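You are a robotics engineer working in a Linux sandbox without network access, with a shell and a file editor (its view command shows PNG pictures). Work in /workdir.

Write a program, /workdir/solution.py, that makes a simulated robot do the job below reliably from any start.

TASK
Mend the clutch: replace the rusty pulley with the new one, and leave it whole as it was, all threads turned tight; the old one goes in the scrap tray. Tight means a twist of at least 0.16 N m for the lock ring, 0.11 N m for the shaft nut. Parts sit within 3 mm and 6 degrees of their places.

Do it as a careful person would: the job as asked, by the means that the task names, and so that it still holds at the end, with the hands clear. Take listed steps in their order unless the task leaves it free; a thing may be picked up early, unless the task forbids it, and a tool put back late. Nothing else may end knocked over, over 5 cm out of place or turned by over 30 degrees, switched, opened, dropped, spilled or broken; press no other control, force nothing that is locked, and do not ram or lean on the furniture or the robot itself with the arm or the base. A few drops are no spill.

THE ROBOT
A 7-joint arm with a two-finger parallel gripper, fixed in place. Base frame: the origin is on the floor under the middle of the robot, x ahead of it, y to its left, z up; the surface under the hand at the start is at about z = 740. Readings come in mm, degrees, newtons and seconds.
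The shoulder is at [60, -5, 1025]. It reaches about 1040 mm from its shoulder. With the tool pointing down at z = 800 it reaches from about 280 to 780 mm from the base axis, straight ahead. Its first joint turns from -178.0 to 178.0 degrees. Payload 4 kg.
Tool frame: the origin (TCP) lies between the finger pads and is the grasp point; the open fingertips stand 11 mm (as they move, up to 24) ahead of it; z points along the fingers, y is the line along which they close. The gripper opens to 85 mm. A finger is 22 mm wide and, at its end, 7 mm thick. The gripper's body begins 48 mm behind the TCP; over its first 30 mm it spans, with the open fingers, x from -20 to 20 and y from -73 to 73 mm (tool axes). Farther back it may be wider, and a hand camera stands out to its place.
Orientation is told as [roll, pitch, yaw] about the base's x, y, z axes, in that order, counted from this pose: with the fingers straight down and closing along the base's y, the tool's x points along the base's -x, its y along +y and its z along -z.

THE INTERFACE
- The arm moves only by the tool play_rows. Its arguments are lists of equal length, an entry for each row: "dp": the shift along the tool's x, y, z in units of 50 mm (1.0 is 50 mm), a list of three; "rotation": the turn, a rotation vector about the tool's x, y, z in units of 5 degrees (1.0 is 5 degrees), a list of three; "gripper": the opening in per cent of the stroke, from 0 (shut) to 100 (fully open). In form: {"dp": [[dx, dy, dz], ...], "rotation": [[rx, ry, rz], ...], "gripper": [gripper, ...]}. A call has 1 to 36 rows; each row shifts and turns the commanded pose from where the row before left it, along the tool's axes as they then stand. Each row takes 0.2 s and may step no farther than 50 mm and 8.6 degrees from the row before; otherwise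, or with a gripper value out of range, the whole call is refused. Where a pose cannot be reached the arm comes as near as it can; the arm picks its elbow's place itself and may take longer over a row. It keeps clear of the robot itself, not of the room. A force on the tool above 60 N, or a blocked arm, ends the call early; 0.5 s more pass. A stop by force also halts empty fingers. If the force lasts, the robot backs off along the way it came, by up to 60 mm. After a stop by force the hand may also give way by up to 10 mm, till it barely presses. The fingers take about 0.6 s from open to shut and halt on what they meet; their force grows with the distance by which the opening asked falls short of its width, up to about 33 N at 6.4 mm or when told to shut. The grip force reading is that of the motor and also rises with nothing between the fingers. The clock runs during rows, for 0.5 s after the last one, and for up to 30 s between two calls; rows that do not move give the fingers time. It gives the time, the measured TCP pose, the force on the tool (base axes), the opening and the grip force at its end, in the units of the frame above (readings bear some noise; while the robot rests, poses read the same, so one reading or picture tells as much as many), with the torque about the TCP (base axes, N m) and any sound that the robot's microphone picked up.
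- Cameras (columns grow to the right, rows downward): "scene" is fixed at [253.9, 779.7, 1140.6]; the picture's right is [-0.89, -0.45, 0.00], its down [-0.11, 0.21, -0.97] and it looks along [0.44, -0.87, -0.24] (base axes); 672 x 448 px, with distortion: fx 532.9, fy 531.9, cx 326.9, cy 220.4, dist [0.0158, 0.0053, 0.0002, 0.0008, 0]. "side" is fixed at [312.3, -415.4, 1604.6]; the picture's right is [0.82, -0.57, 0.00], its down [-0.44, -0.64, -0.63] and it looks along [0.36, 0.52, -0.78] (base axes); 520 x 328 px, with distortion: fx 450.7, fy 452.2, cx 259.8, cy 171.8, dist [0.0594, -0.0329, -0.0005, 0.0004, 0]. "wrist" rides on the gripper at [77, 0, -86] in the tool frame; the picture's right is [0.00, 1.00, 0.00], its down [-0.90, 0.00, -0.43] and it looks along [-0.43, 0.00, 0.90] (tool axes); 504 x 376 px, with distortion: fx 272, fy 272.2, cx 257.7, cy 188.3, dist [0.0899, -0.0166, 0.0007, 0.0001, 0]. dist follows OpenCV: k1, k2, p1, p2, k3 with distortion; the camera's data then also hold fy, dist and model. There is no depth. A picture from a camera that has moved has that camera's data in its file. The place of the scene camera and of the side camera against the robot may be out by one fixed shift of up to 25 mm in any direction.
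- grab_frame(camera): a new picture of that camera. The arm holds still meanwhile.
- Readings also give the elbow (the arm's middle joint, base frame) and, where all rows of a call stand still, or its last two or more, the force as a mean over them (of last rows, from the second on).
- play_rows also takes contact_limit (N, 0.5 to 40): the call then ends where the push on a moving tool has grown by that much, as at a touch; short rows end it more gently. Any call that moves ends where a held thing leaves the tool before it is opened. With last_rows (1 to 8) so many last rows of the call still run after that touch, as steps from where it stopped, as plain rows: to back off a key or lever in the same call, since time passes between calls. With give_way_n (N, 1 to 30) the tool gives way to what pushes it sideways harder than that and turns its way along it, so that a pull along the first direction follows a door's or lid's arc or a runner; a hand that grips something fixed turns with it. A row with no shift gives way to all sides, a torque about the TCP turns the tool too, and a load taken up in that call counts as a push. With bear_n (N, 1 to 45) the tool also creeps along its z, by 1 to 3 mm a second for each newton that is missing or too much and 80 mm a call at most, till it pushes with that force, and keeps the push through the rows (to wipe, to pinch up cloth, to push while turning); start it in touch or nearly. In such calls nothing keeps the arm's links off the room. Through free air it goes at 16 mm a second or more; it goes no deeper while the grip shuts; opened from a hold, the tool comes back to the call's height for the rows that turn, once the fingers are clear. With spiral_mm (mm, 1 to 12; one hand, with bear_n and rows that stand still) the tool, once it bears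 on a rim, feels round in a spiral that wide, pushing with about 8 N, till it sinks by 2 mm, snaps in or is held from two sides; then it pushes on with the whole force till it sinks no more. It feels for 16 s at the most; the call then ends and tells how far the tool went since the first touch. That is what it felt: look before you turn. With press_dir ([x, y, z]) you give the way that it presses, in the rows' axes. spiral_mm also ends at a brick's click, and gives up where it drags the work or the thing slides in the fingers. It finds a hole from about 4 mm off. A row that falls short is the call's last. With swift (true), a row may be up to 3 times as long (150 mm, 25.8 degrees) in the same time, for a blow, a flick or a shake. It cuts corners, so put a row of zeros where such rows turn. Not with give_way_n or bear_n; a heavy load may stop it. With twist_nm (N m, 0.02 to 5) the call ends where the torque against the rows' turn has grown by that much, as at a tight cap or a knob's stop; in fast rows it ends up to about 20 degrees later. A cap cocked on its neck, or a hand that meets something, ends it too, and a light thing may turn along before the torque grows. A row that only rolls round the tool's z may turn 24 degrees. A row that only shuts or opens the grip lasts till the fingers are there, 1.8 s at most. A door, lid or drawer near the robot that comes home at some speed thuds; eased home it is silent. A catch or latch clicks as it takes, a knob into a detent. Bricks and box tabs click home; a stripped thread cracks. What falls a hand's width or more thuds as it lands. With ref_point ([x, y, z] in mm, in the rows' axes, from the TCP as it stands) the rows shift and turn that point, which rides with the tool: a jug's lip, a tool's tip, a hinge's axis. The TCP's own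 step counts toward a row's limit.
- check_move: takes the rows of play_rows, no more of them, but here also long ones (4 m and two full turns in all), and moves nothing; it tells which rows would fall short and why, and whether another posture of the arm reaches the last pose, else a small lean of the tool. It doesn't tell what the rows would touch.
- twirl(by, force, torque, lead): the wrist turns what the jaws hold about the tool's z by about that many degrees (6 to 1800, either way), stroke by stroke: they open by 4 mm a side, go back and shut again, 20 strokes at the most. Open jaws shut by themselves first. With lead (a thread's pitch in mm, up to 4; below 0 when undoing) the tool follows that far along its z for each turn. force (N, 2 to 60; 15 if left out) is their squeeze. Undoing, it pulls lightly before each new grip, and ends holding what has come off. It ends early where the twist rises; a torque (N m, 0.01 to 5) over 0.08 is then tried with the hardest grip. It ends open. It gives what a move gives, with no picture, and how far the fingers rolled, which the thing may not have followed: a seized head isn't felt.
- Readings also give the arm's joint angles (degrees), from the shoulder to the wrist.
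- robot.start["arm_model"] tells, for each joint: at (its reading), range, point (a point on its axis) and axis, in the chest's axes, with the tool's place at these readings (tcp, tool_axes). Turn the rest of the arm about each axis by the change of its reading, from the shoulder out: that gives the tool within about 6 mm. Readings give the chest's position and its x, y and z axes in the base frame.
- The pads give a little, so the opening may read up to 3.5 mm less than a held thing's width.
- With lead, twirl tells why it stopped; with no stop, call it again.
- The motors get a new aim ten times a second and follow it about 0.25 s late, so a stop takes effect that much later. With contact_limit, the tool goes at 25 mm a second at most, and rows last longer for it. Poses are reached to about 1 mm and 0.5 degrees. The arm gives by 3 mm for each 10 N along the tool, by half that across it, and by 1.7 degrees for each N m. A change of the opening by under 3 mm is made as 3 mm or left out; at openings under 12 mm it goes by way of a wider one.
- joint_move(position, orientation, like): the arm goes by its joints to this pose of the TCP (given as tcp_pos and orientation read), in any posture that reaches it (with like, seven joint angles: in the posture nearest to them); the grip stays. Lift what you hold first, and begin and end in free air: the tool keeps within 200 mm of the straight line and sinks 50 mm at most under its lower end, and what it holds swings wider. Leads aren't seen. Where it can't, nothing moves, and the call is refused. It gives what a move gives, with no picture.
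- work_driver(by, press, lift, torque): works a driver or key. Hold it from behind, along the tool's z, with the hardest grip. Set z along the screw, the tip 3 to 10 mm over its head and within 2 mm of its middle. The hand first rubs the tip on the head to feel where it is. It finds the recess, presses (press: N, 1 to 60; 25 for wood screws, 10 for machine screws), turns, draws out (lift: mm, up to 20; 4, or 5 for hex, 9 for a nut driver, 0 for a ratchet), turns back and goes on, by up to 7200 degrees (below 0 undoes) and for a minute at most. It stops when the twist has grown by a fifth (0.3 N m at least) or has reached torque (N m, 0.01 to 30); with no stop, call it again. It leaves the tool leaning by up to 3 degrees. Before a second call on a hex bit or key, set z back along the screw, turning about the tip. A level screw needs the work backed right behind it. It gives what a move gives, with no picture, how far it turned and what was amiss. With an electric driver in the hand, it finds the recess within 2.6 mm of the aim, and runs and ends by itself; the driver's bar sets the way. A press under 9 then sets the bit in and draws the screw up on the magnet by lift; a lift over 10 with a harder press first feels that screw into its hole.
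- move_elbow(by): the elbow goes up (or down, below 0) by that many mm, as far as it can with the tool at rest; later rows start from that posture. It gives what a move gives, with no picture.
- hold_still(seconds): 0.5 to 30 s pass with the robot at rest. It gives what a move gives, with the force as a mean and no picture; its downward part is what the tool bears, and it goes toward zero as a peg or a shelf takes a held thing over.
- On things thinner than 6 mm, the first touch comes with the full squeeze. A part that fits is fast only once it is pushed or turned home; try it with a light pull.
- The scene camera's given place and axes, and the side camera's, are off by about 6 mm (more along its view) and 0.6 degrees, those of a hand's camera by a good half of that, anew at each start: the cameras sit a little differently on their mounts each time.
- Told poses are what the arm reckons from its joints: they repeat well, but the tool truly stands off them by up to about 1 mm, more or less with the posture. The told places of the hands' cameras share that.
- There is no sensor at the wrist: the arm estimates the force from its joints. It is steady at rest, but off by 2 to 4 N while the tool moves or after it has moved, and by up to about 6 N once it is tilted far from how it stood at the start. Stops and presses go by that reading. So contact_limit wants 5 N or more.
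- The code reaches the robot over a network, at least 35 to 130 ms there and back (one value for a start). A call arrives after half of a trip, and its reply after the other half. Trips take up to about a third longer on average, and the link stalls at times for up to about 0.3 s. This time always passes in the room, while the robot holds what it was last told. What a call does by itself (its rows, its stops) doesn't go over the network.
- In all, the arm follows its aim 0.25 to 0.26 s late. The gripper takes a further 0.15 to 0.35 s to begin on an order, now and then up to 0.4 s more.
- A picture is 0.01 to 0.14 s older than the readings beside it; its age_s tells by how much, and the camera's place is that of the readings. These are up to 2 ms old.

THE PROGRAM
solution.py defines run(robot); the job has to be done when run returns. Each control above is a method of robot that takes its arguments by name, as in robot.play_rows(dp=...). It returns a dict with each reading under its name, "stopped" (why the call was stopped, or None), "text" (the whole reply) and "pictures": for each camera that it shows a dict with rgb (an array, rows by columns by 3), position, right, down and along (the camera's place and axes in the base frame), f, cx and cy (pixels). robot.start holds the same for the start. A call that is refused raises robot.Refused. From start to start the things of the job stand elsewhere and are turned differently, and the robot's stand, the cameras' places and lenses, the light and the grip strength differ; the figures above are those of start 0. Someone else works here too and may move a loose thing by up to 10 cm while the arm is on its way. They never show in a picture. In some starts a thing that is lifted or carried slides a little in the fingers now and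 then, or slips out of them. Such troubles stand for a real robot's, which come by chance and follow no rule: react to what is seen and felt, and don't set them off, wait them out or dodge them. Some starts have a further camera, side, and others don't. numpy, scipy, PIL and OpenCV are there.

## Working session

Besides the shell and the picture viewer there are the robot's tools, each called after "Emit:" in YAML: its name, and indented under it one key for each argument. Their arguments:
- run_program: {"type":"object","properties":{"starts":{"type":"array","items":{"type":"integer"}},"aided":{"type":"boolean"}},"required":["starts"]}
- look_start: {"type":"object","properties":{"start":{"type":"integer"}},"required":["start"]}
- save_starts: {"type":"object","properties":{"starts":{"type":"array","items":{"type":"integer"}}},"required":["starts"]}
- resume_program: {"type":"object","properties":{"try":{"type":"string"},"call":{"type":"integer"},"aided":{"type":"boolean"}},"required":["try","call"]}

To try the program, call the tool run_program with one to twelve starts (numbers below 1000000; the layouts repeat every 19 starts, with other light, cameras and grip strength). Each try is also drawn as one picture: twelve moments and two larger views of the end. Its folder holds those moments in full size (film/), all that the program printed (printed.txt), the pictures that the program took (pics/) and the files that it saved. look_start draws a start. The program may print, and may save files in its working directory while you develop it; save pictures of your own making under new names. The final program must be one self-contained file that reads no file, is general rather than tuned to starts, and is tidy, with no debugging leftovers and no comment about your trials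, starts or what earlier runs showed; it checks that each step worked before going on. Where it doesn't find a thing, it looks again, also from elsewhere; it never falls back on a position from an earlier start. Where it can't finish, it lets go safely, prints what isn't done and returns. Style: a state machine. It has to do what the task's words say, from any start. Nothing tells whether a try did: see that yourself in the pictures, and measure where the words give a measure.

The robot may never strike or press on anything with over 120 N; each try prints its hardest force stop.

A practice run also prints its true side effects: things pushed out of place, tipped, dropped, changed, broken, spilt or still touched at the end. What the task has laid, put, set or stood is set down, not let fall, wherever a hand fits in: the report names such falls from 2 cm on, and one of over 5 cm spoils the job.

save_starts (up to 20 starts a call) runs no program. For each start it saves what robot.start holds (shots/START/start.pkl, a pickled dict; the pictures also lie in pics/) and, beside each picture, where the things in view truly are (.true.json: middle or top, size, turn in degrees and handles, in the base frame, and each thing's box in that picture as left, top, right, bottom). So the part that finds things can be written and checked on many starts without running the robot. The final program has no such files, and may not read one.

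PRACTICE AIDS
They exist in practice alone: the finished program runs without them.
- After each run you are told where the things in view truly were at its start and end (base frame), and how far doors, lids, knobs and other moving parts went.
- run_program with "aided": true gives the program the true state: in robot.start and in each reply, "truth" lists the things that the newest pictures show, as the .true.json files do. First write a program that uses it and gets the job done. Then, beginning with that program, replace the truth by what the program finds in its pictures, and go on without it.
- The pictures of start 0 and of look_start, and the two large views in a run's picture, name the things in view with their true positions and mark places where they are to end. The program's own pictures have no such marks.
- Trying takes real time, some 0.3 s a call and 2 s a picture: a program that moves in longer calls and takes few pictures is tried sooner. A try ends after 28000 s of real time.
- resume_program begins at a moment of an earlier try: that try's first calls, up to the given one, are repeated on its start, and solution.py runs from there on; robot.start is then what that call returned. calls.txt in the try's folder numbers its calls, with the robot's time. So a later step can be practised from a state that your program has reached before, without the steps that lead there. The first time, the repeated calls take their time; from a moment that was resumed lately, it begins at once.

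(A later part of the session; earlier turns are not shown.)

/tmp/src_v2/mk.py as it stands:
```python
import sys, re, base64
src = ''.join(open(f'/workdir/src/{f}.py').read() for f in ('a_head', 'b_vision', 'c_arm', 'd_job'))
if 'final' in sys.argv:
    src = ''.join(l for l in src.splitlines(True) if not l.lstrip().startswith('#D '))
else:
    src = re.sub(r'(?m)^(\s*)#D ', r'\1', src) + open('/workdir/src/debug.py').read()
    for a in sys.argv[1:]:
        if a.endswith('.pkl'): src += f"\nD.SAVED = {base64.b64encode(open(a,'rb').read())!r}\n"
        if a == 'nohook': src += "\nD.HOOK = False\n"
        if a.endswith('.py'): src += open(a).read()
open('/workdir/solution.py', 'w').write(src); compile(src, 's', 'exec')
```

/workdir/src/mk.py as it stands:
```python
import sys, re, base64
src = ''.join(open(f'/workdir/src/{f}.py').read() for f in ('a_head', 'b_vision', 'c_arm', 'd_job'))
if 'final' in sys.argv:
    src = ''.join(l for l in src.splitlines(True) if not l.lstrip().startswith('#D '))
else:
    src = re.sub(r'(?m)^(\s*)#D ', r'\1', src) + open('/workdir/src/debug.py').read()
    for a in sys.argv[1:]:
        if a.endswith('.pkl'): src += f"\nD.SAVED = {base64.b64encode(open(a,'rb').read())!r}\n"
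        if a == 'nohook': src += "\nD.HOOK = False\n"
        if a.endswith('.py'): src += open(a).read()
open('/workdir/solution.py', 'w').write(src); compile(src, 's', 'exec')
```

```bash
cd /workdir; cat > /tmp/lg.sh <<'E'
#!/bin/bash
# usage: lg.sh file
grep -v "^   stop: stopped in row .*force on the tool" $1 | grep -v "stops so far" | sed 's/| small.*y/ cy/; s/ el [0-9]* / /; s/^ *//' | cut -c1-${2:-190}
E
chmod +x /tmp/lg.sh; /tmp/lg.sh runs/043_start1/log.txt | sed -n '8,200p'
```

```text
h109 cmd 43.0 0.5 sl 58.0 sd 63 g 62 | 46.3 -2.3 sl 58.6 P 6.6 T 0.4 Fz -2.6 M 0.12 w 76.0 gf 25.2 | rusty [711, -20, 866] y-90 t1  cy-90 t0
rise 0.0 1.8
h111 cmd 44.3 -0.8 sl 59.0 sd 48 g 63 | 45.9 0.0 sl 60.0 P 4.0 T -0.1 Fz 1.1 M 0.58 w 73.7 gf 25.1 | rusty [711, -20, 870] y-104 t1  cy-90 t0
rise 3.3 1.8
h113 cmd 43.5 1.1 sl 59.0 sd 78 g 61 | 45.2 2.9 sl 59.8 P 4.0 T -2.4 Fz 0.2 M 0.40 w 71.4 gf 22.2 | rusty [711, -20, 873] y-73 t1  cy-90 t0
rise 8.1 1.8
h115 cmd 42.3 3.8 sl 59.0 sd 48 g 58 | 45.1 4.8 sl 59.6 P 4.0 T -2.4 Fz 1.7 M 0.26 w 70.7 gf 20.3 | rusty [711, -20, 875] y-103 t1  cy-90 t0
rise 9.6 1.8
h117 cmd 41.9 4.7 sl 59.0 sd 78 g 58 | 45.0 4.9 sl 59.3 P 5.1 T 3.8 Fz 1.0 M -0.11 w 70.7 gf 20.6 | rusty [711, -20, 875] y-77 t2  cy-90 t0
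rise 9.8 1.8
h119 cmd 41.9 4.9 sl 59.0 sd 48 g 58 | 44.4 5.6 sl 59.6 P 2.0 T -2.9 Fz 3.1 M 0.34 w 69.9 gf 24.7 | rusty [711, -20, 876] y-96 t2  cy-90 t0
rise 11.2 1.8
h121 cmd 39.0 3.6 sl 59.0 sd 63 g 58 | 44.0 5.6 sl 59.7 P 6.1 T 1.3 Fz 5.8 M 0.30 w 69.5 gf 24.6 | rusty [711, -19, 876] y-84 t1  cy-90 t0
h123 cmd 38.0 6.3 sl 52.0 sd 63 g 66 | 43.0 3.5 sl 52.8 P 6.0 T 0.1 Fz -3.0 M 0.25 w 72.6 gf 12.7 | rusty [711, -20, 874] y-83 t1  cy-90 t0
h125 cmd 38.0 7.7 sl 46.0 sd 63 g 69 | 42.0 3.9 sl 46.4 P 4.3 T -2.8 Fz -5.0 M 0.03 w 73.7 gf 10.3 | rusty [711, -20, 874] y-83 t1  cy-90 t0
h127 cmd 38.0 8.8 sl 40.0 sd 63 g 69 | 41.2 4.2 sl 40.1 P 4.1 T -1.7 Fz -10.1 M -0.25 w 73.7 gf 10.5 | rusty [711, -19, 874] y-83 t1  cy-90 t0
h129 cmd 38.0 9.7 sl 34.0 sd 63 g 68 | 41.1 5.5 sl 33.9 P 4.3 T 0.6 Fz -11.8 M -0.36 w 70.7 gf 4.1 | rusty [711, -19, 874] y-83 t1  cy-90 t0
h131 cmd 38.0 10.5 sl 28.0 sd 63 g 66 | 41.3 6.5 sl 28.0 P 4.2 T 1.2 Fz -12.7 M -0.41 w 68.4 gf 3.9 | rusty [711, -19, 874] y-83 t1  cy-90 t0
h133 cmd 36.3 11.2 sl 18.0 sd 63 g 66 | 41.2 7.6 sl 18.2 P 6.6 T 3.5 Fz -10.5 M -0.17 w 69.2 gf 5.4 | rusty [711, -19, 874] y-83 t1  cy-90 t0
h135 cmd 36.2 12.2 sl 9.0 sd 63 g 66 | 41.2 8.6 sl 9.3 P 6.8 T 3.1 Fz -10.2 M -0.12 w 69.2 gf 5.8 | rusty [711, -19, 874] y-83 t1  cy-90 t0
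h137 cmd 36.2 13.1 sl 0.0 sd 63 g 66 | 41.9 9.4 sl 0.6 P 7.7 T 1.9 Fz -8.6 M 0.26 w 69.2 gf 4.8 | rusty [711, -19, 874] y-83 t1  cy-90 t0
h139 cmd 34.9 13.1 sl 0.0 sd 63 g 66 | 41.9 9.4 sl 0.7 P 10.0 T 3.2 Fz -7.8 M 0.32 w 69.2 gf 5.7 | rusty [711, -19, 874] y-83 t1  cy-90 t0
h141 cmd 37.9 13.1 sl 0.0 sd 63 g 55 | 42.0 9.4 sl 0.2 P 6.2 T 2.1 Fz -8.8 M 0.33 w 57.8 gf 5.1 | rusty [711, -19, 874] y-83 t1  cy-90 t0
h143 cmd 38.0 13.1 sl 0.0 sd 63 g 42 | 41.9 9.6 sl 0.4 P 5.4 T 0.7 Fz -10.6 M 0.39 w 44.1 gf 5.9 | rusty [711, -19, 874] y-83 t1  cy-90 t0
h145 cmd 37.9 13.1 sl 0.0 sd 63 g 31 | 42.1 9.5 sl 0.2 P 6.5 T -0.2 Fz -8.6 M 0.42 w 33.1 gf 5.6 | rusty [711, -19, 874] y-83 t1  cy-90 t0
h147 cmd 37.9 13.1 sl 0.0 sd 63 g 0 | 41.9 12.2 sl 0.7 P 6.8 T 0.2 Fz -6.7 M 0.40 w 25.8 gf 25.5 | rusty [711, -19, 877] y-83 t2  cy-90 t0
h149 cmd 41.1 12.2 sl 0.0 sd 63 g 0 | 41.9 12.3 sl 0.5 P 1.2 T -2.4 Fz -3.1 M 0.39 w 25.8 gf 24.4 | rusty [711, -19, 877] y-83 t2  cy-90 t0
h151 cmd 41.1 17.0 sl -5.5 sd 63 g 0 | 43.6 15.0 sl -4.7 P 2.9 T -0.7 Fz -4.6 M 0.53 w 25.8 gf 24.5 | rusty [711, -20, 880] y-84 t1  cy-90 t0
h153 cmd 41.1 21.8 sl -5.5 sd 63 g 0 | 43.1 19.4 sl -4.6 P 3.5 T 0.0 Fz -5.7 M 0.37 w 25.8 gf 25.1 | rusty [711, -20, 888] y-84 t3  cy-90 t0
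h155 cmd 41.1 26.6 sl -5.5 sd 63 g 0 | 43.3 23.9 sl -4.5 P 1.6 T 0.4 Fz -4.9 M 0.58 w 25.8 gf 24.6 | rusty [711, -20, 892] y-84 t3  cy-90 t0
h157 cmd 41.1 29.7 sl -5.5 sd 63 g 0 | 43.2 27.5 sl -4.4 P 4.1 T -1.5 Fz -5.5 M 0.44 w 25.8 gf 24.6 | rusty [711, -20, 895] y-83 t3  cy-90 t0
h159 cmd 41.1 29.7 sl -5.5 sd 63 g 0 | 43.9 26.0 sl -1.5 P 3.1 T -0.0 Fz -5.1 M 0.31 w 25.8 gf 24.5 | rusty [711, -20, 892] y-84 t2  cy-90 t0
h161 cmd 41.1 29.7 sl -5.5 sd 63 g 0 | 43.2 33.5 sl 6.4 P 1.6 T -0.1 Fz -4.5 M 0.24 w 25.8 gf 24.4 | rusty [711, -18, 893] y-83 t9  cy-90 t0
h163 cmd 41.1 29.7 sl -5.5 sd 63 g 0 | 42.3 39.3 sl 12.0 P -0.2 T -0.1 Fz -2.7 M 0.00 w 25.8 gf 25.0 | rusty [711, -16, 895] y-83 t16  cy-90 t0
h165 cmd 41.1 29.7 sl -5.5 sd 63 g 0 | 40.7 42.6 sl 15.2 P 2.4 T 0.7 Fz -1.3 M -0.65 w 25.8 gf 25.3 | rusty [711, -14, 895] y-84 t20  cy-90 t0
h167 cmd 41.1 29.7 sl -5.5 sd 63 g 0 | 40.6 42.3 sl 15.1 P 0.3 T 1.7 Fz 3.9 M -0.24 w 25.8 gf 24.8 | rusty [711, -14, 895] y-84 t20  cy-90 t0
== scrap_pulley call 173 t=596.1 axis [711.5 -20.3 853.5] new [772, 136, 762] y-21 t0 | drive [466, -152, 753] y-90 t0 | lock [464, 97, 744] y-100 t0 | shaft [465, -28, 744] y-90 t0 | rusty 
perched rusty pulley [-0.3  0.7 -0. ] 0.75 0.31
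bore [ 0.  -1.5 -2.6] [-1.0, 1.8, 5.3]
take rusty pulley [705.6  20.6 909.1] 37.2 24.7
in hand rusty pulley [ 2.4 -0.7 -0. ] 0.51
lay error 4.0
see rusty pulley [ 736.8 -238.6  753. ] 0.72
== fetch_pulley call 191 t=630.1 axis [711.5 -20.3 853.5] new [772, 136, 762] y-21 t0 | drive [466, -152, 753] y-90 t0 | lock [464, 97, 744] y-100 t0 | shaft [465, -28, 744] y-90 t0 | rusty 
see new pulley [773.7 134.6 749. ] 0.72
see new pulley [774.  134.6 749. ] 0.71
landing error 0.3
take new pulley [744.5 129.4 784.5] 36.5 24.6
in hand new pulley [-0.2 -0.  -0. ] 0.5
perch lag [-0.3  0.8  2.1] [-1.0, 1.2, 2.1]
== seat_pulley call 208 t=668.5 axis [711.5 -20.3 853.5] new [711, -14, 895] y-117 t22 | drive [466, -152, 753] y-90 t0 | lock [464, 97, 744] y-100 t0 | shaft [465, -28, 744] y-90 t0 | rusty
perched new pulley [ 0.   1.6 -0. ] 0.65 0.24
h216 cmd 60.0 92.0 sl 55.0 sd 63 g 0 | 36.0 41.2 sl 17.2 P -0.3 T -0.8 Fz 0.7 M -0.06 w 25.8 gf 24.9 | new [710, -14, 895] y-117 t21  cy-90 t0
h218 cmd 60.0 92.0 sl 55.0 sd 63 g 0 | 36.7 40.1 sl 15.7 P -2.3 T -1.3 Fz 1.1 M 0.00 w 25.8 gf 24.9 | new [710, -15, 895] y-117 t20  cy-90 t0
h220 cmd 60.0 92.0 sl 55.0 sd 63 g 0 | 38.2 37.6 sl 12.7 P 1.3 T -1.9 Fz 0.8 M 0.08 w 25.8 gf 24.8 | new [710, -17, 894] y-117 t16  cy-90 t0
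h222 cmd 60.0 92.0 sl 55.0 sd 63 g 0 | 38.7 34.2 sl 9.3 P -0.1 T -1.1 Fz -0.2 M -0.11 w 25.8 gf 25.1 | new [711, -18, 893] y-116 t12  cy-90 t0
h224 cmd 60.0 92.0 sl 55.0 sd 63 g 0 | 39.0 31.0 sl 6.2 P -0.4 T -1.8 Fz 0.0 M 0.03 w 25.8 gf 24.8 | new [711, -18, 892] y-116 t8  cy-90 t0
h226 cmd 60.0 92.0 sl 55.0 sd 63 g 0 | 38.8 25.8 sl 3.5 P -0.2 T -1.8 Fz -0.5 M 0.21 w 25.8 gf 24.8 | new [711, -19, 889] y-116 t5  cy-90 t0
h228 cmd 60.0 92.0 sl 55.0 sd 63 g 0 | 38.9 24.0 sl 0.6 P 4.5 T -1.3 Fz 0.1 M 0.25 w 25.8 gf 25.5 | new [711, -19, 889] y-116 t2  cy-90 t0
h230 cmd 60.0 92.0 sl 55.0 sd 63 g 0 | 38.9 24.0 sl 0.6 P 5.1 T -0.1 Fz 2.9 M 0.26 w 25.8 gf 24.8 | new [711, -19, 889] y-116 t2  cy-90 t0
h233 cmd 39.7 23.5 sl 0.0 sd 63 g 34 | 39.0 23.4 sl 0.0 P 2.7 T -0.5 Fz 2.5 M -0.03 w 33.4 gf 0.0 | new [711, -19, 887] y-116 t4  cy-90 t0
h235 cmd 44.0 23.5 sl 0.0 sd 63 g 34 | 39.7 24.1 sl -0.1 P -2.2 T -2.1 Fz 1.4 M -0.07 w 33.1 gf 0.1 | new [711, -19, 887] y-116 t4  cy-90 t0
h237 cmd 44.0 4.7 sl 0.0 sd 63 g 34 | 43.7 4.1 sl 0.3 P 3.6 T -0.0 Fz -3.0 M 0.08 w 34.6 gf 1.8 | new [711, -20, 869] y-114 t1  cy-90 t0
recentre new pulley [711.5 -20.6 853.5] 0.62
top 26.0 25.9
== fit_ring call 248 t=719.0 axis [711.5 -20.3 853.5] new [711, -20, 866] y-114 t0 | drive [466, -152, 753] y-90 t0 | lock [464, 97, 744] y-100 t0 | shaft [465, -28, 744] y-90 t0 | rusty [73
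see lock ring [464.4  96.5 740. ] 0.71
landing error 0.2
take lock ring [465.6  96.5 763.6] 41.0 24.1
in hand lock ring [-0.9  0.4  0. ] 0.51
thread met [ 0.9 -0.  -0.5]
pull 0.1 [-3.6, -1.4, -14.6]
twirl {'by': 720, 'force': 20, 'lead': 1.5, 'torque': 0.20800000000000002} [711.6 -20.5 905. ] 180 60.8 720.0 
twirl {'by': 720, 'force': 20, 'lead': 1.5, 'torque': 0.20800000000000002} [711.  -20.  903.4] 191 60.8 209.0 the twist at the wrist rose to the torque asked for
twist 0.25 182.5 40.3 lock [711, -20, 884] y-102 t0
twist 0.33 174.6 41.4 lock [711, -20, 884] y-102 t0
top 35.0 35.0
The lock ring is down and holds a twist of 0.33 N m.
== fit_plate call 291 t=878.1 axis [711.5 -20.3 853.5] new [711, -20, 866] y-114 t0 | drive [466, -152, 753] y-90 t0 | lock [711, -20, 884] y-102 t0 | shaft [465, -28, 744] y-90 t0 | rusty [
see drive plate [ 465.5 -153.3  740. ] 0.55
landing error 0.7
take drive plate [ 465.8 -153.3  778.9] 28.1 23.8
in hand drive plate [ 1.5 -0.5 -0. ] 0.34
plate at [ 0.2  0.1 71.3] 6.6
> 305 the tool went since the first touch: [-0.7, -0.3, -0.2]
stop: stopped in row 4: it sank and bears again, or is held from two sides; the commanded pose is now the measured o [711.  -20.5 924.7]
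plate at [-0.5 -0.2 71.2] 6.5
> 308 the tool went since the first touch: [1.0, 0.2, -0.7]
stop: stopped in row 4: it sank and bears again, or is held from two sides; the commanded pose is now the measured o [711.9 -20.2 923.7]
plate at [ 0.3  0.2 70.2] 5.5
> 311 the tool went since the first touch: [1.2, 0.3, -0.8]
stop: stopped in row 4: it sank and bears again, or is held from two sides; the commanded pose is now the measured o [713.2 -19.9 923.2]
plate at [ 1.8  0.3 69.7] 5.0
> 314 the tool went since the first touch: [-0.6, -0.2, -0.2]
stop: stopped in row 4: it sank and bears again, or is held from two sides; the commanded pose is now the measured o [712.7 -20.2 923. ]
top 39.4 39.5
== fit_nut call 321 t=951.5 axis [711.5 -20.3 853.5] new [711, -20, 866] y-114 t0 | drive [711, -20, 893] y-104 t0 | lock [711, -20, 884] y-102 t0 | shaft [465, -28, 744] y-90 t0 | rusty [73
recentre drive plate [710.8 -20.6 880.2] 0.58
see shaft nut [465.1 -28.4 740. ] 0.68
landing error 0.4
take shaft nut [466.1 -28.2 766.4] 14.1 24.6
in hand shaft nut [-1.8  0.2  0. ] 0.4
thread met [ 0.1  0.1 -0.6]
pull 0.1 [0.8, -0.8, -12.2]
twirl {'by': 720, 'force': 20, 'lead': 1.25, 'torque': 0.14300000000000002} [711.7 -20.2 937.7] 180 22.4 720.0 
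twirl {'by': 720, 'force': 20, 'lead': 1.25, 'torque': 0.14300000000000002} [711.6 -20.3 935.1] 180 22.4 720.0 
twirl {'by': 720, 'force': 20, 'lead': 1.25, 'torque': 0.14300000000000002} [711.3 -20.1 934.6] 173 22.4 595.0 the twist at the wrist rose to the torque asked for
twist 0.17 168.1 14.4 shaft [711, -20, 911] y-98 t0
twist 0.17 163.1 14.8 shaft [711, -20, 911] y-98 t0
twist 0.2 157.9 15.2 shaft [711, -20, 911] y-99 t0
twist 0.15 153.0 15.6 shaft [711, -20, 911] y-99 t0
twist 0.09 148.2 16.0 shaft [711, -20, 911] y-99 t0
twist 0.1 143.2 16.0 shaft [711, -20, 911] y-99 t0
twist 0.07 138.3 16.0 shaft [711, -20, 911] y-99 t0
top 63.0 62.3
The shaft nut is down and holds a twist of 0.20 N m.
== inspect call 391 t=1218.4 axis [711.5 -20.3 853.5] new [711, -20, 866] y-114 t0 | drive [711, -20, 893] y-104 t0 | lock [711, -20, 884] y-102 t0 | shaft [711, -20, 911] y-99 t0 | rusty [7
== inspect call 394 t=1221.2 axis [711.5 -20.3 853.5] new [711, -20, 866] y-114 t0 | drive [711, -20, 893] y-104 t0 | lock [711, -20, 884] y-102 t0 | shaft [711, -20, 911] y-99 t0 | rusty [7
The clutch is mended.
```

View /workdir/runs/043_start1/film.png

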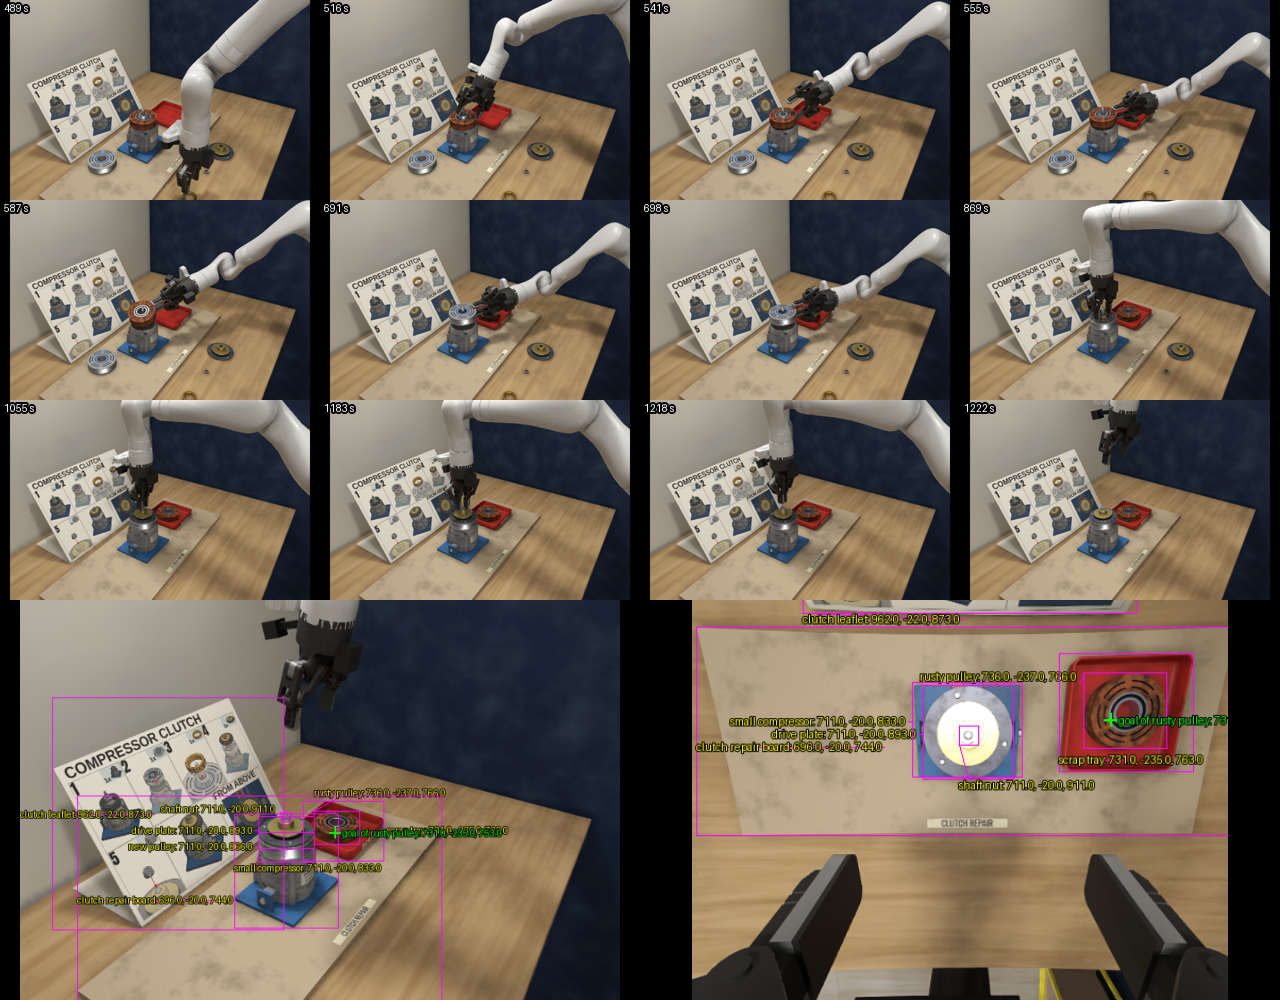

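```bash
cd /workdir; python3 src/mk.py; cp -r src /tmp/src_v2
```

```text
(no output)
```

Emit:
run_program:
  starts: [0,2,3,4,5,6,7,8,9,10,14,17]
  aided: true

```text
start 0: the program ran to its end; ended at 1102 s after 364 calls; force stops 0; side effects: none; picture: runs/044_start0/film.png
truly, at the start (base frame, mm): new pulley middle [725.0, 283.0, 762.0], turned 34.0 degrees; drive plate middle [661.0, 30.0, 893.0], turned -90.0 degrees; shaft nut middle [661.0, 30.0, 911.0], turned -90.0 degrees; rusty pulley middle [661.0, 30.0, 866.0], turned -90.0 degrees; scrap tray top [681.0, -185.0, 753.0], turned -90.0 degrees
truly, at the end (base frame, mm): new pulley middle [661.0, 30.0, 866.0], turned -63.0 degrees; drive plate middle [661.0, 30.0, 893.0], turned -90.0 degrees; shaft nut middle [661.0, 31.0, 911.0], turned -102.0 degrees; rusty pulley middle [686.0, -186.0, 766.0], turned -38.0 degrees; scrap tray top [681.0, -185.0, 753.0], turned -90.0 degrees; small compressor middle [661.0, 31.0, 833.0], turned -90.0 degrees; clutch repair board middle [646.0, 30.0, 744.0], turned -90.0 degrees; clutch leaflet middle [911.0, 30.0, 873.0], turned -90.0 degrees; scrap tray middle [681.0, -185.0, 763.0], turned -90.0 degrees
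The lock ring is down and holds a twist of 0.45 N m.
The shaft nut is down and holds a twist of 0.25 N m.
The clutch is mended.

start 2: the program ran to its end; ended at 1150 s after 357 calls; force stops 0; side effects: none; picture: runs/044_start2/film.png
truly, at the start (base frame, mm): new pulley middle [783.0, 229.0, 762.0], turned 166.0 degrees; drive plate middle [711.0, -20.0, 893.0], turned -90.0 degrees; shaft nut middle [711.0, -20.0, 911.0], turned -90.0 degrees; rusty pulley middle [711.0, -20.0, 866.0], turned -90.0 degrees; scrap tray top [731.0, -235.0, 753.0], turned -90.0 degrees
truly, at the end (base frame, mm): new pulley middle [711.0, -19.0, 866.0], turned 66.0 degrees; drive plate middle [711.0, -19.0, 893.0], turned -90.0 degrees; shaft nut middle [711.0, -19.0, 911.0], turned -98.0 degrees; rusty pulley middle [735.0, -235.0, 766.0], turned -27.0 degrees; scrap tray top [731.0, -234.0, 753.0], turned -90.0 degrees; small compressor middle [711.0, -19.0, 833.0], turned -90.0 degrees; clutch repair board middle [696.0, -19.0, 744.0], turned -90.0 degrees; clutch leaflet middle [963.0, -35.0, 873.0], turned -91.0 degrees; scrap tray middle [731.0, -234.0, 763.0], turned -90.0 degrees
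The lock ring is down and holds a twist of 0.53 N m.
The shaft nut is down and holds a twist of 0.23 N m.
The clutch is mended.

start 3: the program ran to its end; ended at 1223 s after 353 calls; force stops 0; side effects: none; picture: runs/044_start3/film.png
truly, at the start (base frame, mm): new pulley middle [698.0, 293.0, 762.0], turned -107.0 degrees; drive plate middle [661.0, 80.0, 893.0], turned -90.0 degrees; shaft nut middle [661.0, 80.0, 911.0], turned -90.0 degrees; rusty pulley middle [661.0, 80.0, 866.0], turned -90.0 degrees; scrap tray top [681.0, -135.0, 753.0], turned -90.0 degrees; small compressor middle [661.0, 80.0, 833.0], turned -90.0 degrees; clutch repair board middle [646.0, 80.0, 744.0], turned -90.0 degrees
truly, at the end (base frame, mm): new pulley middle [662.0, 78.0, 866.0], turned 155.0 degrees; drive plate middle [662.0, 78.0, 893.0], turned -90.0 degrees; shaft nut middle [662.0, 78.0, 911.0], turned -100.0 degrees; rusty pulley middle [686.0, -136.0, 766.0], turned -50.0 degrees; scrap tray top [681.0, -134.0, 753.0], turned -90.0 degrees; small compressor middle [662.0, 78.0, 833.0], turned -91.0 degrees; clutch repair board middle [646.0, 81.0, 744.0], turned -90.0 degrees; clutch leaflet middle [914.0, 71.0, 873.0], turned -89.0 degrees; scrap tray middle [681.0, -134.0, 763.0], turned -90.0 degrees
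The lock ring is down and holds a twist of 0.38 N m.
The shaft nut is down and holds a twist of 0.33 N m.
The clutch is mended.

start 4: the program ran to its end; ended at 774 s after 204 calls; force stops 0; side effects: none; picture: runs/044_start4/film.png
truly, at the start (base frame, mm): new pulley middle [660.0, 114.0, 762.0], turned 131.0 degrees; drive plate middle [611.0, -120.0, 893.0], turned -90.0 degrees; shaft nut middle [611.0, -120.0, 911.0], turned -90.0 degrees; rusty pulley middle [611.0, -120.0, 866.0], turned -90.0 degrees; scrap tray top [631.0, -335.0, 753.0], turned -90.0 degrees; small compressor middle [611.0, -120.0, 833.0], turned -90.0 degrees
truly, at the end (base frame, mm): new pulley middle [628.0, 9.0, 762.0], turned 119.0 degrees; drive plate middle [361.0, -240.0, 753.0], turned -90.0 degrees; lock ring middle [360.0, 10.0, 744.0], turned 60.0 degrees; shaft nut middle [362.0, -115.0, 744.0], turned -90.0 degrees; rusty pulley middle [635.0, -337.0, 766.0], turned -41.0 degrees; scrap tray top [632.0, -334.0, 753.0], turned -90.0 degrees; small compressor middle [611.0, -119.0, 833.0], turned -90.0 degrees; clutch repair board middle [596.0, -120.0, 744.0], turned -90.0 degrees; clutch leaflet middle [867.0, -136.0, 873.0], turned -88.0 degrees; scrap tray middle [632.0, -334.0, 763.0], turned -90.0 degrees
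Not done: the hand was stopped on its way

start 5: the program ran to its end; ended at 600 s after 89 calls; force stops 0; side effects: ac body is still touched; picture: runs/044_start5/film.png
truly, at the start (base frame, mm): new pulley middle [713.0, 305.0, 762.0], turned 126.0 degrees; drive plate middle [661.0, 80.0, 893.0], turned -90.0 degrees; shaft nut middle [661.0, 80.0, 911.0], turned -90.0 degrees; rusty pulley middle [661.0, 80.0, 866.0], turned -90.0 degrees; scrap tray top [681.0, -135.0, 753.0], turned -90.0 degrees
truly, at the end (base frame, mm): new pulley middle [713.0, 305.0, 762.0], turned 126.0 degrees; drive plate middle [411.0, -44.0, 753.0], turned -90.0 degrees; lock ring middle [661.0, 80.0, 888.0], turned -81.0 degrees; shaft nut middle [412.0, 80.0, 744.0], turned -90.0 degrees; rusty pulley middle [661.0, 80.0, 866.0], turned -90.0 degrees; scrap tray top [681.0, -135.0, 753.0], turned -90.0 degrees; small compressor middle [661.0, 80.0, 833.0], turned -90.0 degrees; clutch repair board middle [646.0, 80.0, 744.0], turned -90.0 degrees; clutch leaflet middle [911.0, 80.0, 873.0], turned -90.0 degrees; scrap tray middle [681.0, -135.0, 763.0], turned -90.0 degrees
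Not done: the lock ring hangs on the shaft

start 6: the program ran to its end; ended at 1257 s after 364 calls; force stops 0; side effects: none; picture: runs/044_start6/film.png
truly, at the start (base frame, mm): new pulley middle [591.0, 187.0, 762.0], turned 126.0 degrees; drive plate middle [661.0, 30.0, 893.0], turned -90.0 degrees; shaft nut middle [661.0, 30.0, 911.0], turned -90.0 degrees; rusty pulley middle [661.0, 30.0, 866.0], turned -90.0 degrees; scrap tray top [681.0, -185.0, 753.0], turned -90.0 degrees
truly, at the end (base frame, mm): new pulley middle [661.0, 31.0, 866.0], turned 31.0 degrees; drive plate middle [661.0, 31.0, 893.0], turned -90.0 degrees; shaft nut middle [661.0, 31.0, 911.0], turned -98.0 degrees; rusty pulley middle [686.0, -189.0, 766.0], turned -33.0 degrees; scrap tray top [681.0, -184.0, 753.0], turned -90.0 degrees; small compressor middle [661.0, 31.0, 833.0], turned -90.0 degrees; clutch repair board middle [646.0, 31.0, 744.0], turned -90.0 degrees; clutch leaflet middle [911.0, 30.0, 873.0], turned -90.0 degrees; scrap tray middle [681.0, -184.0, 763.0], turned -90.0 degrees
The lock ring is down and holds a twist of 0.31 N m.
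The shaft nut is down and holds a twist of 0.23 N m.
The clutch is mended.

start 7: the program ran to its end; ended at 717 s after 264 calls; force stops 0; side effects: none; picture: runs/044_start7/film.png
truly, at the start (base frame, mm): new pulley middle [667.0, 312.0, 762.0], turned 4.0 degrees; drive plate middle [661.0, 80.0, 893.0], turned -90.0 degrees; shaft nut middle [661.0, 80.0, 911.0], turned -90.0 degrees; rusty pulley middle [661.0, 80.0, 866.0], turned -90.0 degrees; scrap tray top [681.0, -135.0, 753.0], turned -90.0 degrees
truly, at the end (base frame, mm): new pulley middle [661.0, 81.0, 866.0], turned -100.0 degrees; drive plate middle [408.0, -43.0, 753.0], turned -88.0 degrees; lock ring middle [468.0, 173.0, 744.0], turned 92.0 degrees; shaft nut middle [406.0, 81.0, 744.0], turned -90.0 degrees; rusty pulley middle [685.0, -134.0, 766.0], turned -39.0 degrees; scrap tray top [681.0, -134.0, 753.0], turned -90.0 degrees; small compressor middle [661.0, 81.0, 833.0], turned -90.0 degrees; clutch repair board middle [646.0, 81.0, 744.0], turned -90.0 degrees; scrap tray middle [681.0, -134.0, 763.0], turned -90.0 degrees; clutch leaflet middle [912.0, 61.0, 873.0], turned -91.0 degrees
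Not done: the hand was stopped on its way

start 8: the program ran to its end; ended at 1119 s after 359 calls; force stops 0; side effects: none; picture: runs/044_start8/film.png
truly, at the start (base frame, mm): new pulley middle [678.0, 170.0, 762.0], turned -45.0 degrees; drive plate middle [611.0, -20.0, 893.0], turned -90.0 degrees; shaft nut middle [611.0, -20.0, 911.0], turned -90.0 degrees; rusty pulley middle [611.0, -20.0, 866.0], turned -90.0 degrees; scrap tray top [631.0, -235.0, 753.0], turned -90.0 degrees
truly, at the end (base frame, mm): new pulley middle [611.0, -20.0, 866.0], turned -144.0 degrees; drive plate middle [611.0, -20.0, 893.0], turned -89.0 degrees; shaft nut middle [611.0, -20.0, 911.0], turned -98.0 degrees; rusty pulley middle [634.0, -238.0, 766.0], turned -36.0 degrees; scrap tray top [631.0, -235.0, 753.0], turned -90.0 degrees; small compressor middle [611.0, -20.0, 833.0], turned -90.0 degrees; clutch repair board middle [596.0, -20.0, 744.0], turned -90.0 degrees; clutch leaflet middle [861.0, -12.0, 873.0], turned -90.0 degrees; scrap tray middle [631.0, -235.0, 763.0], turned -90.0 degrees
The lock ring is down and holds a twist of 0.51 N m.
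The shaft nut is down and holds a twist of 0.30 N m.
The clutch is mended.

start 9: the program ran to its end; ended at 1119 s after 363 calls; force stops 0; side effects: none; picture: runs/044_start9/film.png
truly, at the start (base frame, mm): new pulley middle [632.0, 268.0, 762.0], turned -178.0 degrees; drive plate middle [661.0, 30.0, 893.0], turned -90.0 degrees; shaft nut middle [661.0, 30.0, 911.0], turned -90.0 degrees; rusty pulley middle [661.0, 30.0, 866.0], turned -90.0 degrees; scrap tray top [681.0, -185.0, 753.0], turned -90.0 degrees
truly, at the end (base frame, mm): new pulley middle [661.0, 30.0, 866.0], turned 78.0 degrees; drive plate middle [661.0, 30.0, 893.0], turned -90.0 degrees; shaft nut middle [661.0, 31.0, 911.0], turned -102.0 degrees; rusty pulley middle [686.0, -187.0, 766.0], turned -38.0 degrees; scrap tray top [681.0, -184.0, 753.0], turned -90.0 degrees; small compressor middle [661.0, 31.0, 833.0], turned -90.0 degrees; clutch repair board middle [646.0, 31.0, 744.0], turned -90.0 degrees; clutch leaflet middle [911.0, 30.0, 873.0], turned -90.0 degrees; scrap tray middle [681.0, -184.0, 763.0], turned -90.0 degrees
The lock ring is down and holds a twist of 0.50 N m.
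The shaft nut is down and holds a twist of 0.21 N m.
The clutch is mended.

start 10: the program ran to its end; ended at 1287 s after 361 calls; force stops 0; side effects: none; picture: runs/044_start10/film.png
truly, at the start (base frame, mm): new pulley middle [714.0, 284.0, 762.0], turned -108.0 degrees; drive plate middle [661.0, 130.0, 893.0], turned -90.0 degrees; shaft nut middle [661.0, 130.0, 911.0], turned -90.0 degrees; rusty pulley middle [661.0, 130.0, 866.0], turned -90.0 degrees; scrap tray top [681.0, -85.0, 753.0], turned -90.0 degrees
truly, at the end (base frame, mm): new pulley middle [661.0, 131.0, 866.0], turned 157.0 degrees; drive plate middle [661.0, 131.0, 893.0], turned -90.0 degrees; shaft nut middle [661.0, 130.0, 911.0], turned -103.0 degrees; rusty pulley middle [687.0, -86.0, 766.0], turned -36.0 degrees; scrap tray top [681.0, -84.0, 753.0], turned -90.0 degrees; small compressor middle [661.0, 130.0, 833.0], turned -89.0 degrees; clutch repair board middle [646.0, 130.0, 744.0], turned -90.0 degrees; clutch leaflet middle [918.0, 133.0, 873.0], turned -91.0 degrees; scrap tray middle [681.0, -84.0, 763.0], turned -90.0 degrees
The lock ring is down and holds a twist of 0.52 N m.
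The shaft nut is down and holds a twist of 0.32 N m.
The clutch is mended.

start 14: the program ran to its end; ended at 804 s after 204 calls; force stops 0; side effects: none; picture: runs/044_start14/film.png
truly, at the start (base frame, mm): new pulley middle [739.0, 347.0, 762.0], turned -19.0 degrees; drive plate middle [661.0, 180.0, 893.0], turned -90.0 degrees; shaft nut middle [661.0, 180.0, 911.0], turned -90.0 degrees; rusty pulley middle [661.0, 180.0, 866.0], turned -90.0 degrees; scrap tray top [681.0, -35.0, 753.0], turned -90.0 degrees
truly, at the end (base frame, mm): new pulley middle [733.0, 345.0, 762.0], turned -18.0 degrees; drive plate middle [413.0, 58.0, 753.0], turned -90.0 degrees; shaft nut middle [411.0, 183.0, 744.0], turned -90.0 degrees; rusty pulley middle [687.0, -35.0, 766.0], turned -23.0 degrees; scrap tray top [681.0, -35.0, 753.0], turned -90.0 degrees; small compressor middle [660.0, 179.0, 833.0], turned -89.0 degrees; clutch repair board middle [646.0, 180.0, 744.0], turned -90.0 degrees; clutch leaflet middle [911.0, 180.0, 873.0], turned -90.0 degrees; scrap tray middle [681.0, -35.0, 763.0], turned -90.0 degrees
Not done: the new pulley is not in the hand

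start 17: the program ran to its end; ended at 1271 s after 360 calls; force stops 0; side effects: none; picture: runs/044_start17/film.png
truly, at the start (base frame, mm): new pulley middle [573.0, 407.0, 762.0], turned -56.0 degrees; drive plate middle [611.0, 180.0, 893.0], turned -90.0 degrees; shaft nut middle [611.0, 180.0, 911.0], turned -90.0 degrees; rusty pulley middle [611.0, 180.0, 866.0], turned -90.0 degrees; scrap tray top [631.0, -35.0, 753.0], turned -90.0 degrees; small compressor middle [611.0, 180.0, 833.0], turned -90.0 degrees; clutch repair board middle [596.0, 180.0, 744.0], turned -90.0 degrees; scrap tray middle [631.0, -35.0, 763.0], turned -90.0 degrees
truly, at the end (base frame, mm): new pulley middle [609.0, 178.0, 866.0], turned -154.0 degrees; drive plate middle [609.0, 178.0, 893.0], turned -90.0 degrees; shaft nut middle [609.0, 178.0, 911.0], turned -159.0 degrees; rusty pulley middle [636.0, -33.0, 766.0], turned -27.0 degrees; scrap tray top [631.0, -34.0, 753.0], turned -90.0 degrees; small compressor middle [609.0, 178.0, 833.0], turned -88.0 degrees; clutch repair board middle [596.0, 180.0, 744.0], turned -90.0 degrees; clutch leaflet middle [868.0, 165.0, 873.0], turned -89.0 degrees; scrap tray middle [631.0, -34.0, 763.0], turned -90.0 degrees
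The lock ring is down and holds a twist of 0.34 N m.
The shaft nut is down and holds a twist of 0.22 N m.
The clutch is mended.
```

```bash
cd /workdir; for s in 4 5 7 14; do echo "#### $s"; tail -14 runs/044_start$s/log.txt | grep -v "stops so far" | cut -c1-330 | sed 's/^ *//'; done
```

```text
#### 4
stop: stopped in row 4: the force on the tool changed by as much as was asked; the commanded pose now lies on the ro [ 609.8 -321.8  788.7]
lay error 0.7
see rusty pulley [ 635.1 -337.   753. ] 0.7
== fetch_pulley call 191 t=747.8 axis [ 611.1 -119.5  853.4] new [660, 115, 762] y131 t0 | drive [361, -240, 753] y-90 t0 | shaft [362, -115, 744] y-90 t0 | rusty [635, -337, 766] y-41 t0 | scrap [632, -334, 763] y-90 t0 | small [611, -119, 833] y-90 t0 | lock [360, 10, 744] y60 t0
see new pulley [621.9  79.  749. ] 0.66
see new pulley [621.9  78.6 749. ] 0.71
stop: stopped in row 19: the force on the tool changed by as much as was asked; the commanded pose now lies on the r [592.4  74.3 769.6]
stop: stopped in row 4: the force on the tool changed by as much as was asked; the commanded pose now lies on the ro [592.4  74.4 769.6]
landing error 0.4
take new pulley [593.2  75.5 784.5] 36.9 32.1
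> 203 heard: thud
stop: stopped in row 10: the held thing left the tool; the commanded pose is now the measured one [601.    2.3 974.5]
Not done: the hand was stopped on its way
== fetch_pulley call 204 t=774.3 axis [ 611.1 -119.5  853.4] new [628, 9, 762] y119 t0 | drive [361, -240, 753] y-90 t0 | shaft [362, -115, 744] y-90 t0 | rusty [635, -337, 766] y-41 t0 | scrap [632, -334, 763] y-90 t0 | small [611, -119, 833] y-90 t0 | lock [360, 10, 744] y60 t0
#### 5
lay error -0.2
see drive plate [411.2 -44.2 740. ] 0.59
== remove_ring call 69 t=322.5 axis [661.   80.5 853.6] new [713, 305, 762] y126 t0 | drive [411, -44, 753] y-90 t0 | shaft [412, 80, 744] y-90 t0 | rusty [661, 80, 866] y-90 t0 | scrap [681, -135, 763] y-90 t0 | small [661, 80, 833] y-90 t0 | lock [661, 80, 884] y-90 t0
recentre lock ring [661.   79.9 879.6] 0.77
twirl {'by': -720, 'force': 20, 'lead': -1.5} [661.   80.4 906.7] 359 62.0 -720.0 
twirl {'by': -720, 'force': 20, 'lead': -1.5} [660.7  80.5 909.7] 218 62.9 -641.0 
twirl {'by': -720, 'force': 20, 'lead': -1.5} [661.7  81.3 908.5] 220 62.0 -223.0 it turns too hard, or the strokes slip, at about 0.73 N m
twirl {'by': -720, 'force': 20, 'lead': -1.5} [661.3  80.3 909. ] 189 62.9 -249.0 it turns too hard, or the strokes slip, at about 0.75 N m
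take lock ring [661.3  80.3 909.1] 42.0 32.5
pull 7.8 [-1.2, -1.0, -0.7]
stop: stopped in row 5: the held thing left the tool; the commanded pose is now the measured one [661.4  80.5 925.7]
stop: stopped in row 6: the force on the tool changed by as much as was asked; the commanded pose now lies on the ro [661.5  80.5 926.2]
Not done: the lock ring hangs on the shaft
== remove_ring call 89 t=600.3 axis [661.   80.5 853.6] new [713, 305, 762] y126 t0 | drive [411, -44, 753] y-90 t0 | shaft [412, 80, 744] y-90 t0 | rusty [661, 80, 866] y-90 t0 | scrap [681, -135, 763] y-90 t0 | small [661, 80, 833] y-90 t0 | lock [661, 80, 888] y-81 t0
#### 7
recentre new pulley [660.9  81.3 853.6] 0.66
stop: stopped in row 9: the force on the tool changed by as much as was asked; the commanded pose now lies on the ro [661.3  81.2 900.9]
stop: stopped in row 3: the force on the tool changed by as much as was asked; the commanded pose now lies on the ro [661.3  81.2 900.9]
top 26.0 25.7
== fit_ring call 253 t=699.4 axis [660.9  81.  853.6] new [661, 81, 866] y-100 t0 | drive [408, -43, 753] y-88 t0 | shaft [406, 81, 744] y-90 t0 | rusty [685, -134, 766] y-39 t0 | scrap [681, -134, 763] y-90 t0 | small [661, 81, 833] y-90 t0 | lock [408, 206, 744] y91 t0
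see lock ring [407.6 206.9 740. ] 0.71
stop: stopped in row 10: the force on the tool changed by as much as was asked; the commanded pose now lies on the r [407.8 206.9 759.3]
stop: stopped in row 3: the force on the tool changed by as much as was asked; the commanded pose now lies on the ro [407.8 207.  759.3]
landing error 0.2
take lock ring [407.7 207.2 764.1] 42.1 37.5
> 263 heard: thud
stop: stopped in row 7: the held thing left the tool; the commanded pose is now the measured one [493.4 162.9 929.5]
Not done: the hand was stopped on its way
== fit_ring call 264 t=716.7 axis [660.9  81.  853.6] new [661, 81, 866] y-100 t0 | drive [408, -43, 753] y-88 t0 | shaft [406, 81, 744] y-90 t0 | rusty [685, -134, 766] y-39 t0 | scrap [681, -134, 763] y-90 t0 | small [661, 81, 833] y-90 t0 | lock [468, 173, 744] y92 t0
#### 14
stop: stopped in row 6: the force on the tool changed by as much as was asked; the commanded pose now lies on the ro [656.9 -33.  796.3]
stop: stopped in row 4: the force on the tool changed by as much as was asked; the commanded pose now lies on the ro [656.6 -32.9 796.3]
lay error 8.3
see rusty pulley [687.2 -35.5 753. ] 0.71
== fetch_pulley call 192 t=782.9 axis [660.6 180.3 853.2] new [739, 347, 762] y-19 t0 | drive [413, 58, 753] y-90 t0 | shaft [411, 183, 744] y-90 t0 | rusty [687, -35, 766] y-23 t0 | scrap [681, -35, 763] y-90 t0 | small [660, 179, 833] y-89 t0 | lock [411, 308, 744] y-153 t0
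see new pulley [739.9 346.8 749. ] 0.73
see new pulley [739.9 346.8 749. ] 0.75
stop: stopped in row 18: the force on the tool changed by as much as was asked; the commanded pose now lies on the r [711.1 331.6 771.8]
stop: stopped in row 4: the force on the tool changed by as much as was asked; the commanded pose now lies on the ro [711.  331.4 771.7]
landing error 0.5
take new pulley [710.5 332.7 786.4] 37.6 24.9
stop: stopped in row 4: the held thing left the tool; the commanded pose is now the measured one [710.9 332.9 836.6]
Not done: the new pulley is not in the hand
== fetch_pulley call 204 t=803.6 axis [660.6 180.3 853.2] new [733, 345, 762] y-18 t0 | drive [413, 58, 753] y-90 t0 | shaft [411, 183, 744] y-90 t0 | rusty [687, -35, 766] y-23 t0 | scrap [681, -35, 763] y-90 t0 | small [660, 179, 833] y-89 t0 | lock [411, 308, 744] y-153 t0
```

```bash
cd /workdir; for s in 0 2 3 4 5 6 7 8 9 10 14 17; do echo "#### $s: gf $(grep -m1 'take shaft' runs/044_start$s/log.txt | awk '{print $NF}')  rise: $(grep '  rise' runs/044_start$s/log.txt | awk '{printf "%s ", $2}')"; grep "in hand\|lay error\|landing\|thread met\|plate at\|bore\|perched\|search" runs/044_start$s/log.txt | sed 's/^ *//; s/  */ /g; s/rusty pulley/R/; s/new pulley/N/; s/lock ring/L/; s/drive plate/P/; s/shaft nut/S/; s/in hand/ih/; s/lay error/lay/; s/landing error/land/' | tr '\n' ';'; echo; done
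```

```text
#### 0: gf 32.8  rise: 0.0 2.4 7.2 10.1 10.7 
lay 0.8;lay 0.4;lay 0.5;perched R [-1. 2.1 -0. ] 0.71 0.35;bore [ 0.3 -2.5 -0.2] [-1.1, 4.0, 4.2];ih R [0.3 0.1 0. ] 0.53;lay 0.1;land -1.0;ih N [ 0.6 -0.4 -0. ] 0.5;perched N [ 0.3 1. -0. ] 0.69 0.3;land -0.3;ih L [ 1.7 -0.2 -0. ] 0.5;thread met [-0. 0.6 -0.3];land 0.1;ih P [-1. 0. -0.] 0.47;plate at [ 1.2 0.5 64.4] -0.3;land -0.2;ih S [0. 0.5 0. ] 0.42;thread met [ 0.5 0.4 -0.3];
#### 2: gf 35.7  rise: 0.0 3.5 7.9 11.9 
lay 0.9;lay 0.9;lay 0.3;perched R [1.1 2.1 0. ] 0.74 0.38;bore [-0. -2.1 -1. ] [-2.6, 4.3, 2.9];ih R [ 1.2 -0.7 0. ] 0.57;lay 2.6;land 0.7;ih N [1.9 0. 0. ] 0.33;perched N [ 0.4 0.4 -0. ] 0.7 0.26;land 0.3;ih L [-0.5 0.3 0. ] 0.52;thread met [0.5 0.3 0.1];land 0.9;ih P [-0.8 -0. 0. ] 0.5;plate at [ 1.2 0.3 64.2] -0.5;land 0.5;ih S [-0.3 0.3 0. ] 0.45;thread met [-0. 0.3 -0.8];
#### 3: gf 43.5  rise: 0.0 3.6 9.3 11.9 
lay 0.0;lay -0.3;lay 1.8;perched R [1.1 2.8 0. ] 0.75 0.36;bore [ 0. -2.4 -0.4] [-1.7, 3.4, 3.2];ih R [ 3.7 -1.7 0. ] 0.48;lay 4.5;land -0.1;ih N [ 0.1 -0.3 -0. ] 0.54;perched N [ 0.4 -0. 0. ] 0.68 0.24;land 0.1;ih L [0.5 0.3 0. ] 0.53;thread met [0.4 0.2 0. ];land 0.6;ih P [1.4 0. 0. ] 0.48;plate at [-0.2 -0.2 78. ] 13.3;plate at [-0.9 0.1 64.8] 0.1;land 0.3;ih S [0.5 0.3 0. ] 0.43;thread met [-0.1 0.3 -0.3];
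#### 4: gf 32.0  rise: 0.0 4.5 7.7 10.0 10.1 10.0 
lay 1.4;lay 0.0;lay 1.7;perched R [0.4 2.2 0. ] 0.76 0.38;bore [-0.2 -2.2 0.3] [-0.3, 1.3, 2.1];ih R [ 0.3 -0.9 -0. ] 0.58;lay 0.7;land 0.4;
#### 5: gf 32.3  rise: 
lay 2.1;lay -0.2;
#### 6: gf 39.4  rise: 0.0 3.3 7.4 11.2 
lay 0.3;lay 0.5;lay 0.9;perched R [0.4 2.5 0. ] 0.72 0.33;bore [-0.5 -1.3 -2.8] [0.4, 1.6, 4.5];ih R [ 0.1 -0.5 0. ] 0.51;lay 1.1;land 0.6;ih N [ 0.4 -0.5 -0. ] 0.53;perched N [1.8 2.8 0. ] 0.7 0.36;land 0.4;ih L [ 0.5 -0.5 -0. ] 0.51;thread met [0.4 0.6 0.7];land 0.7;ih P [ 0. -0.3 0. ] 0.47;plate at [ 0.6 0.6 65. ] 0.3;land 0.5;ih S [-0.2 -0.3 -0. ] 0.4;thread met [ 0.5 0.5 -0.3];
#### 7: gf 37.2  rise: 0.0 3.3 9.2 11.6 
lay 3.1;lay 3.7;lay 1.2;perched R [-0.3 2.4 -0. ] 0.79 0.29;bore [ 0.4 -1.5 -1.9] [0.8, 0.3, 4.8];ih R [ 0.4 -0.4 0. ] 0.57;lay 2.6;land 26.3;search N [605.1 311.9 749. ] 0.93;land 0.2;ih N [ 0.1 -0.2 0. ] 0.48;perched N [-0.3 1.7 -0. ] 0.73 0.25;land 0.2;
#### 8: gf 37.0  rise: 0.0 4.5 9.5 10.5 11.3 
lay 1.1;lay 1.1;lay 2.2;perched R [-0.3 1.7 0. ] 0.75 0.34;bore [ 0.9 -2. -2.6] [1.3, 0.3, 1.9];ih R [ 0.8 0.1 -0. ] 0.57;lay 2.3;land 1.2;ih N [-0.3 0.2 0. ] 0.49;perched N [-0.3 2.4 -0. ] 0.71 0.27;land 0.4;ih L [-0.2 -0. 0. ] 0.48;thread met [ 0.3 0.5 -0.4];land 0.8;ih P [ 0.5 0.3 -0. ] 0.45;plate at [-0.2 0.4 64.4] -0.3;land 0.7;ih S [-1.5 0.5 -0. ] 0.39;thread met [ 0. 0.8 -1. ];
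#### 9: gf 33.0  rise: 0.0 3.3 7.6 10.0 10.6 
lay 0.3;lay 1.0;lay 1.5;perched R [ 0.4 2.2 -0. ] 0.73 0.34;bore [-0.3 -1.8 -2.7] [-1.5, 1.9, 4.7];ih R [ 0.3 0.1 -0. ] 0.55;lay 1.6;land 0.6;ih N [ 0.6 -0.2 0. ] 0.51;perched N [-0.4 1.8 -0. ] 0.69 0.26;land 0.5;ih L [ 0.5 -0.3 0. ] 0.51;thread met [-0.2 0.2 -0.5];land 0.7;ih P [ 0.6 -0.3 -0. ] 0.47;plate at [ 0.2 0.2 64.4] -0.3;land 0.6;ih S [0.8 0. 0. ] 0.41;thread met [-0.8 0.2 -0.6];
#### 10: gf 34.7  rise: 0.0 3.4 7.4 10.8 10.5 
lay 0.0;lay 0.8;lay 3.0;perched R [0.4 1.8 0. ] 0.75 0.3;bore [ 0.4 -1.3 -2.9] [-2.1, 0.0, 3.7];ih R [ 0.8 -0.5 -0. ] 0.57;lay 1.9;land 0.3;ih N [-0.1 0.3 0. ] 0.53;perched N [-0.4 1.8 -0. ] 0.67 0.3;land 0.1;ih L [-0.5 -0.2 -0. ] 0.52;thread met [ 0.6 0.3 -0.5];land 0.7;ih P [ 0.5 -0.5 -0. ] 0.48;plate at [ 0.1 0.5 64.5] -0.2;land 0.4;ih S [-0.3 0.3 0. ] 0.44;thread met [ 0.1 0.4 -0.2];
#### 14: gf 24.6  rise: 0.0 3.5 6.7 7.6 8.6 10.4 
lay 0.9;lay 0.2;lay 3.1;perched R [ 1.4 0.7 -0. ] 0.8 0.35;bore [ 0.8 -1.4 -3. ] [0.2, 0.7, 8.0];ih R [ 2.4 -1.2 -0. ] 0.42;lay 8.3;land 0.5;
#### 17: gf 42.1  rise: 0.0 4.1 8.9 11.7 
lay 0.4;lay -0.3;lay 1.5;perched R [ 0.7 0.7 -0. ] 0.75 0.32;bore [ 0.4 -1.5 -3.4] [-1.1, 2.1, 6.6];ih R [3.2 0.2 0. ] 0.45;lay 7.1;land -0.2;ih N [0.3 1.1 0. ] 0.47;perched N [-1. 0.3 -0. ] 0.68 0.25;land -0.0;ih L [-1.4 0.2 -0. ] 0.5;thread met [ 0.8 0.7 -0.1];land 0.3;ih P [0.5 0.8 0. ] 0.44;plate at [ 0.4 0.4 64.4] -0.3;search S [417.6 184.3 740. ] 0.86;land 0.2;ih S [-1.3 1.6 -0. ] 0.51;thread met [ 0.2 0.7 -0.6];
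```

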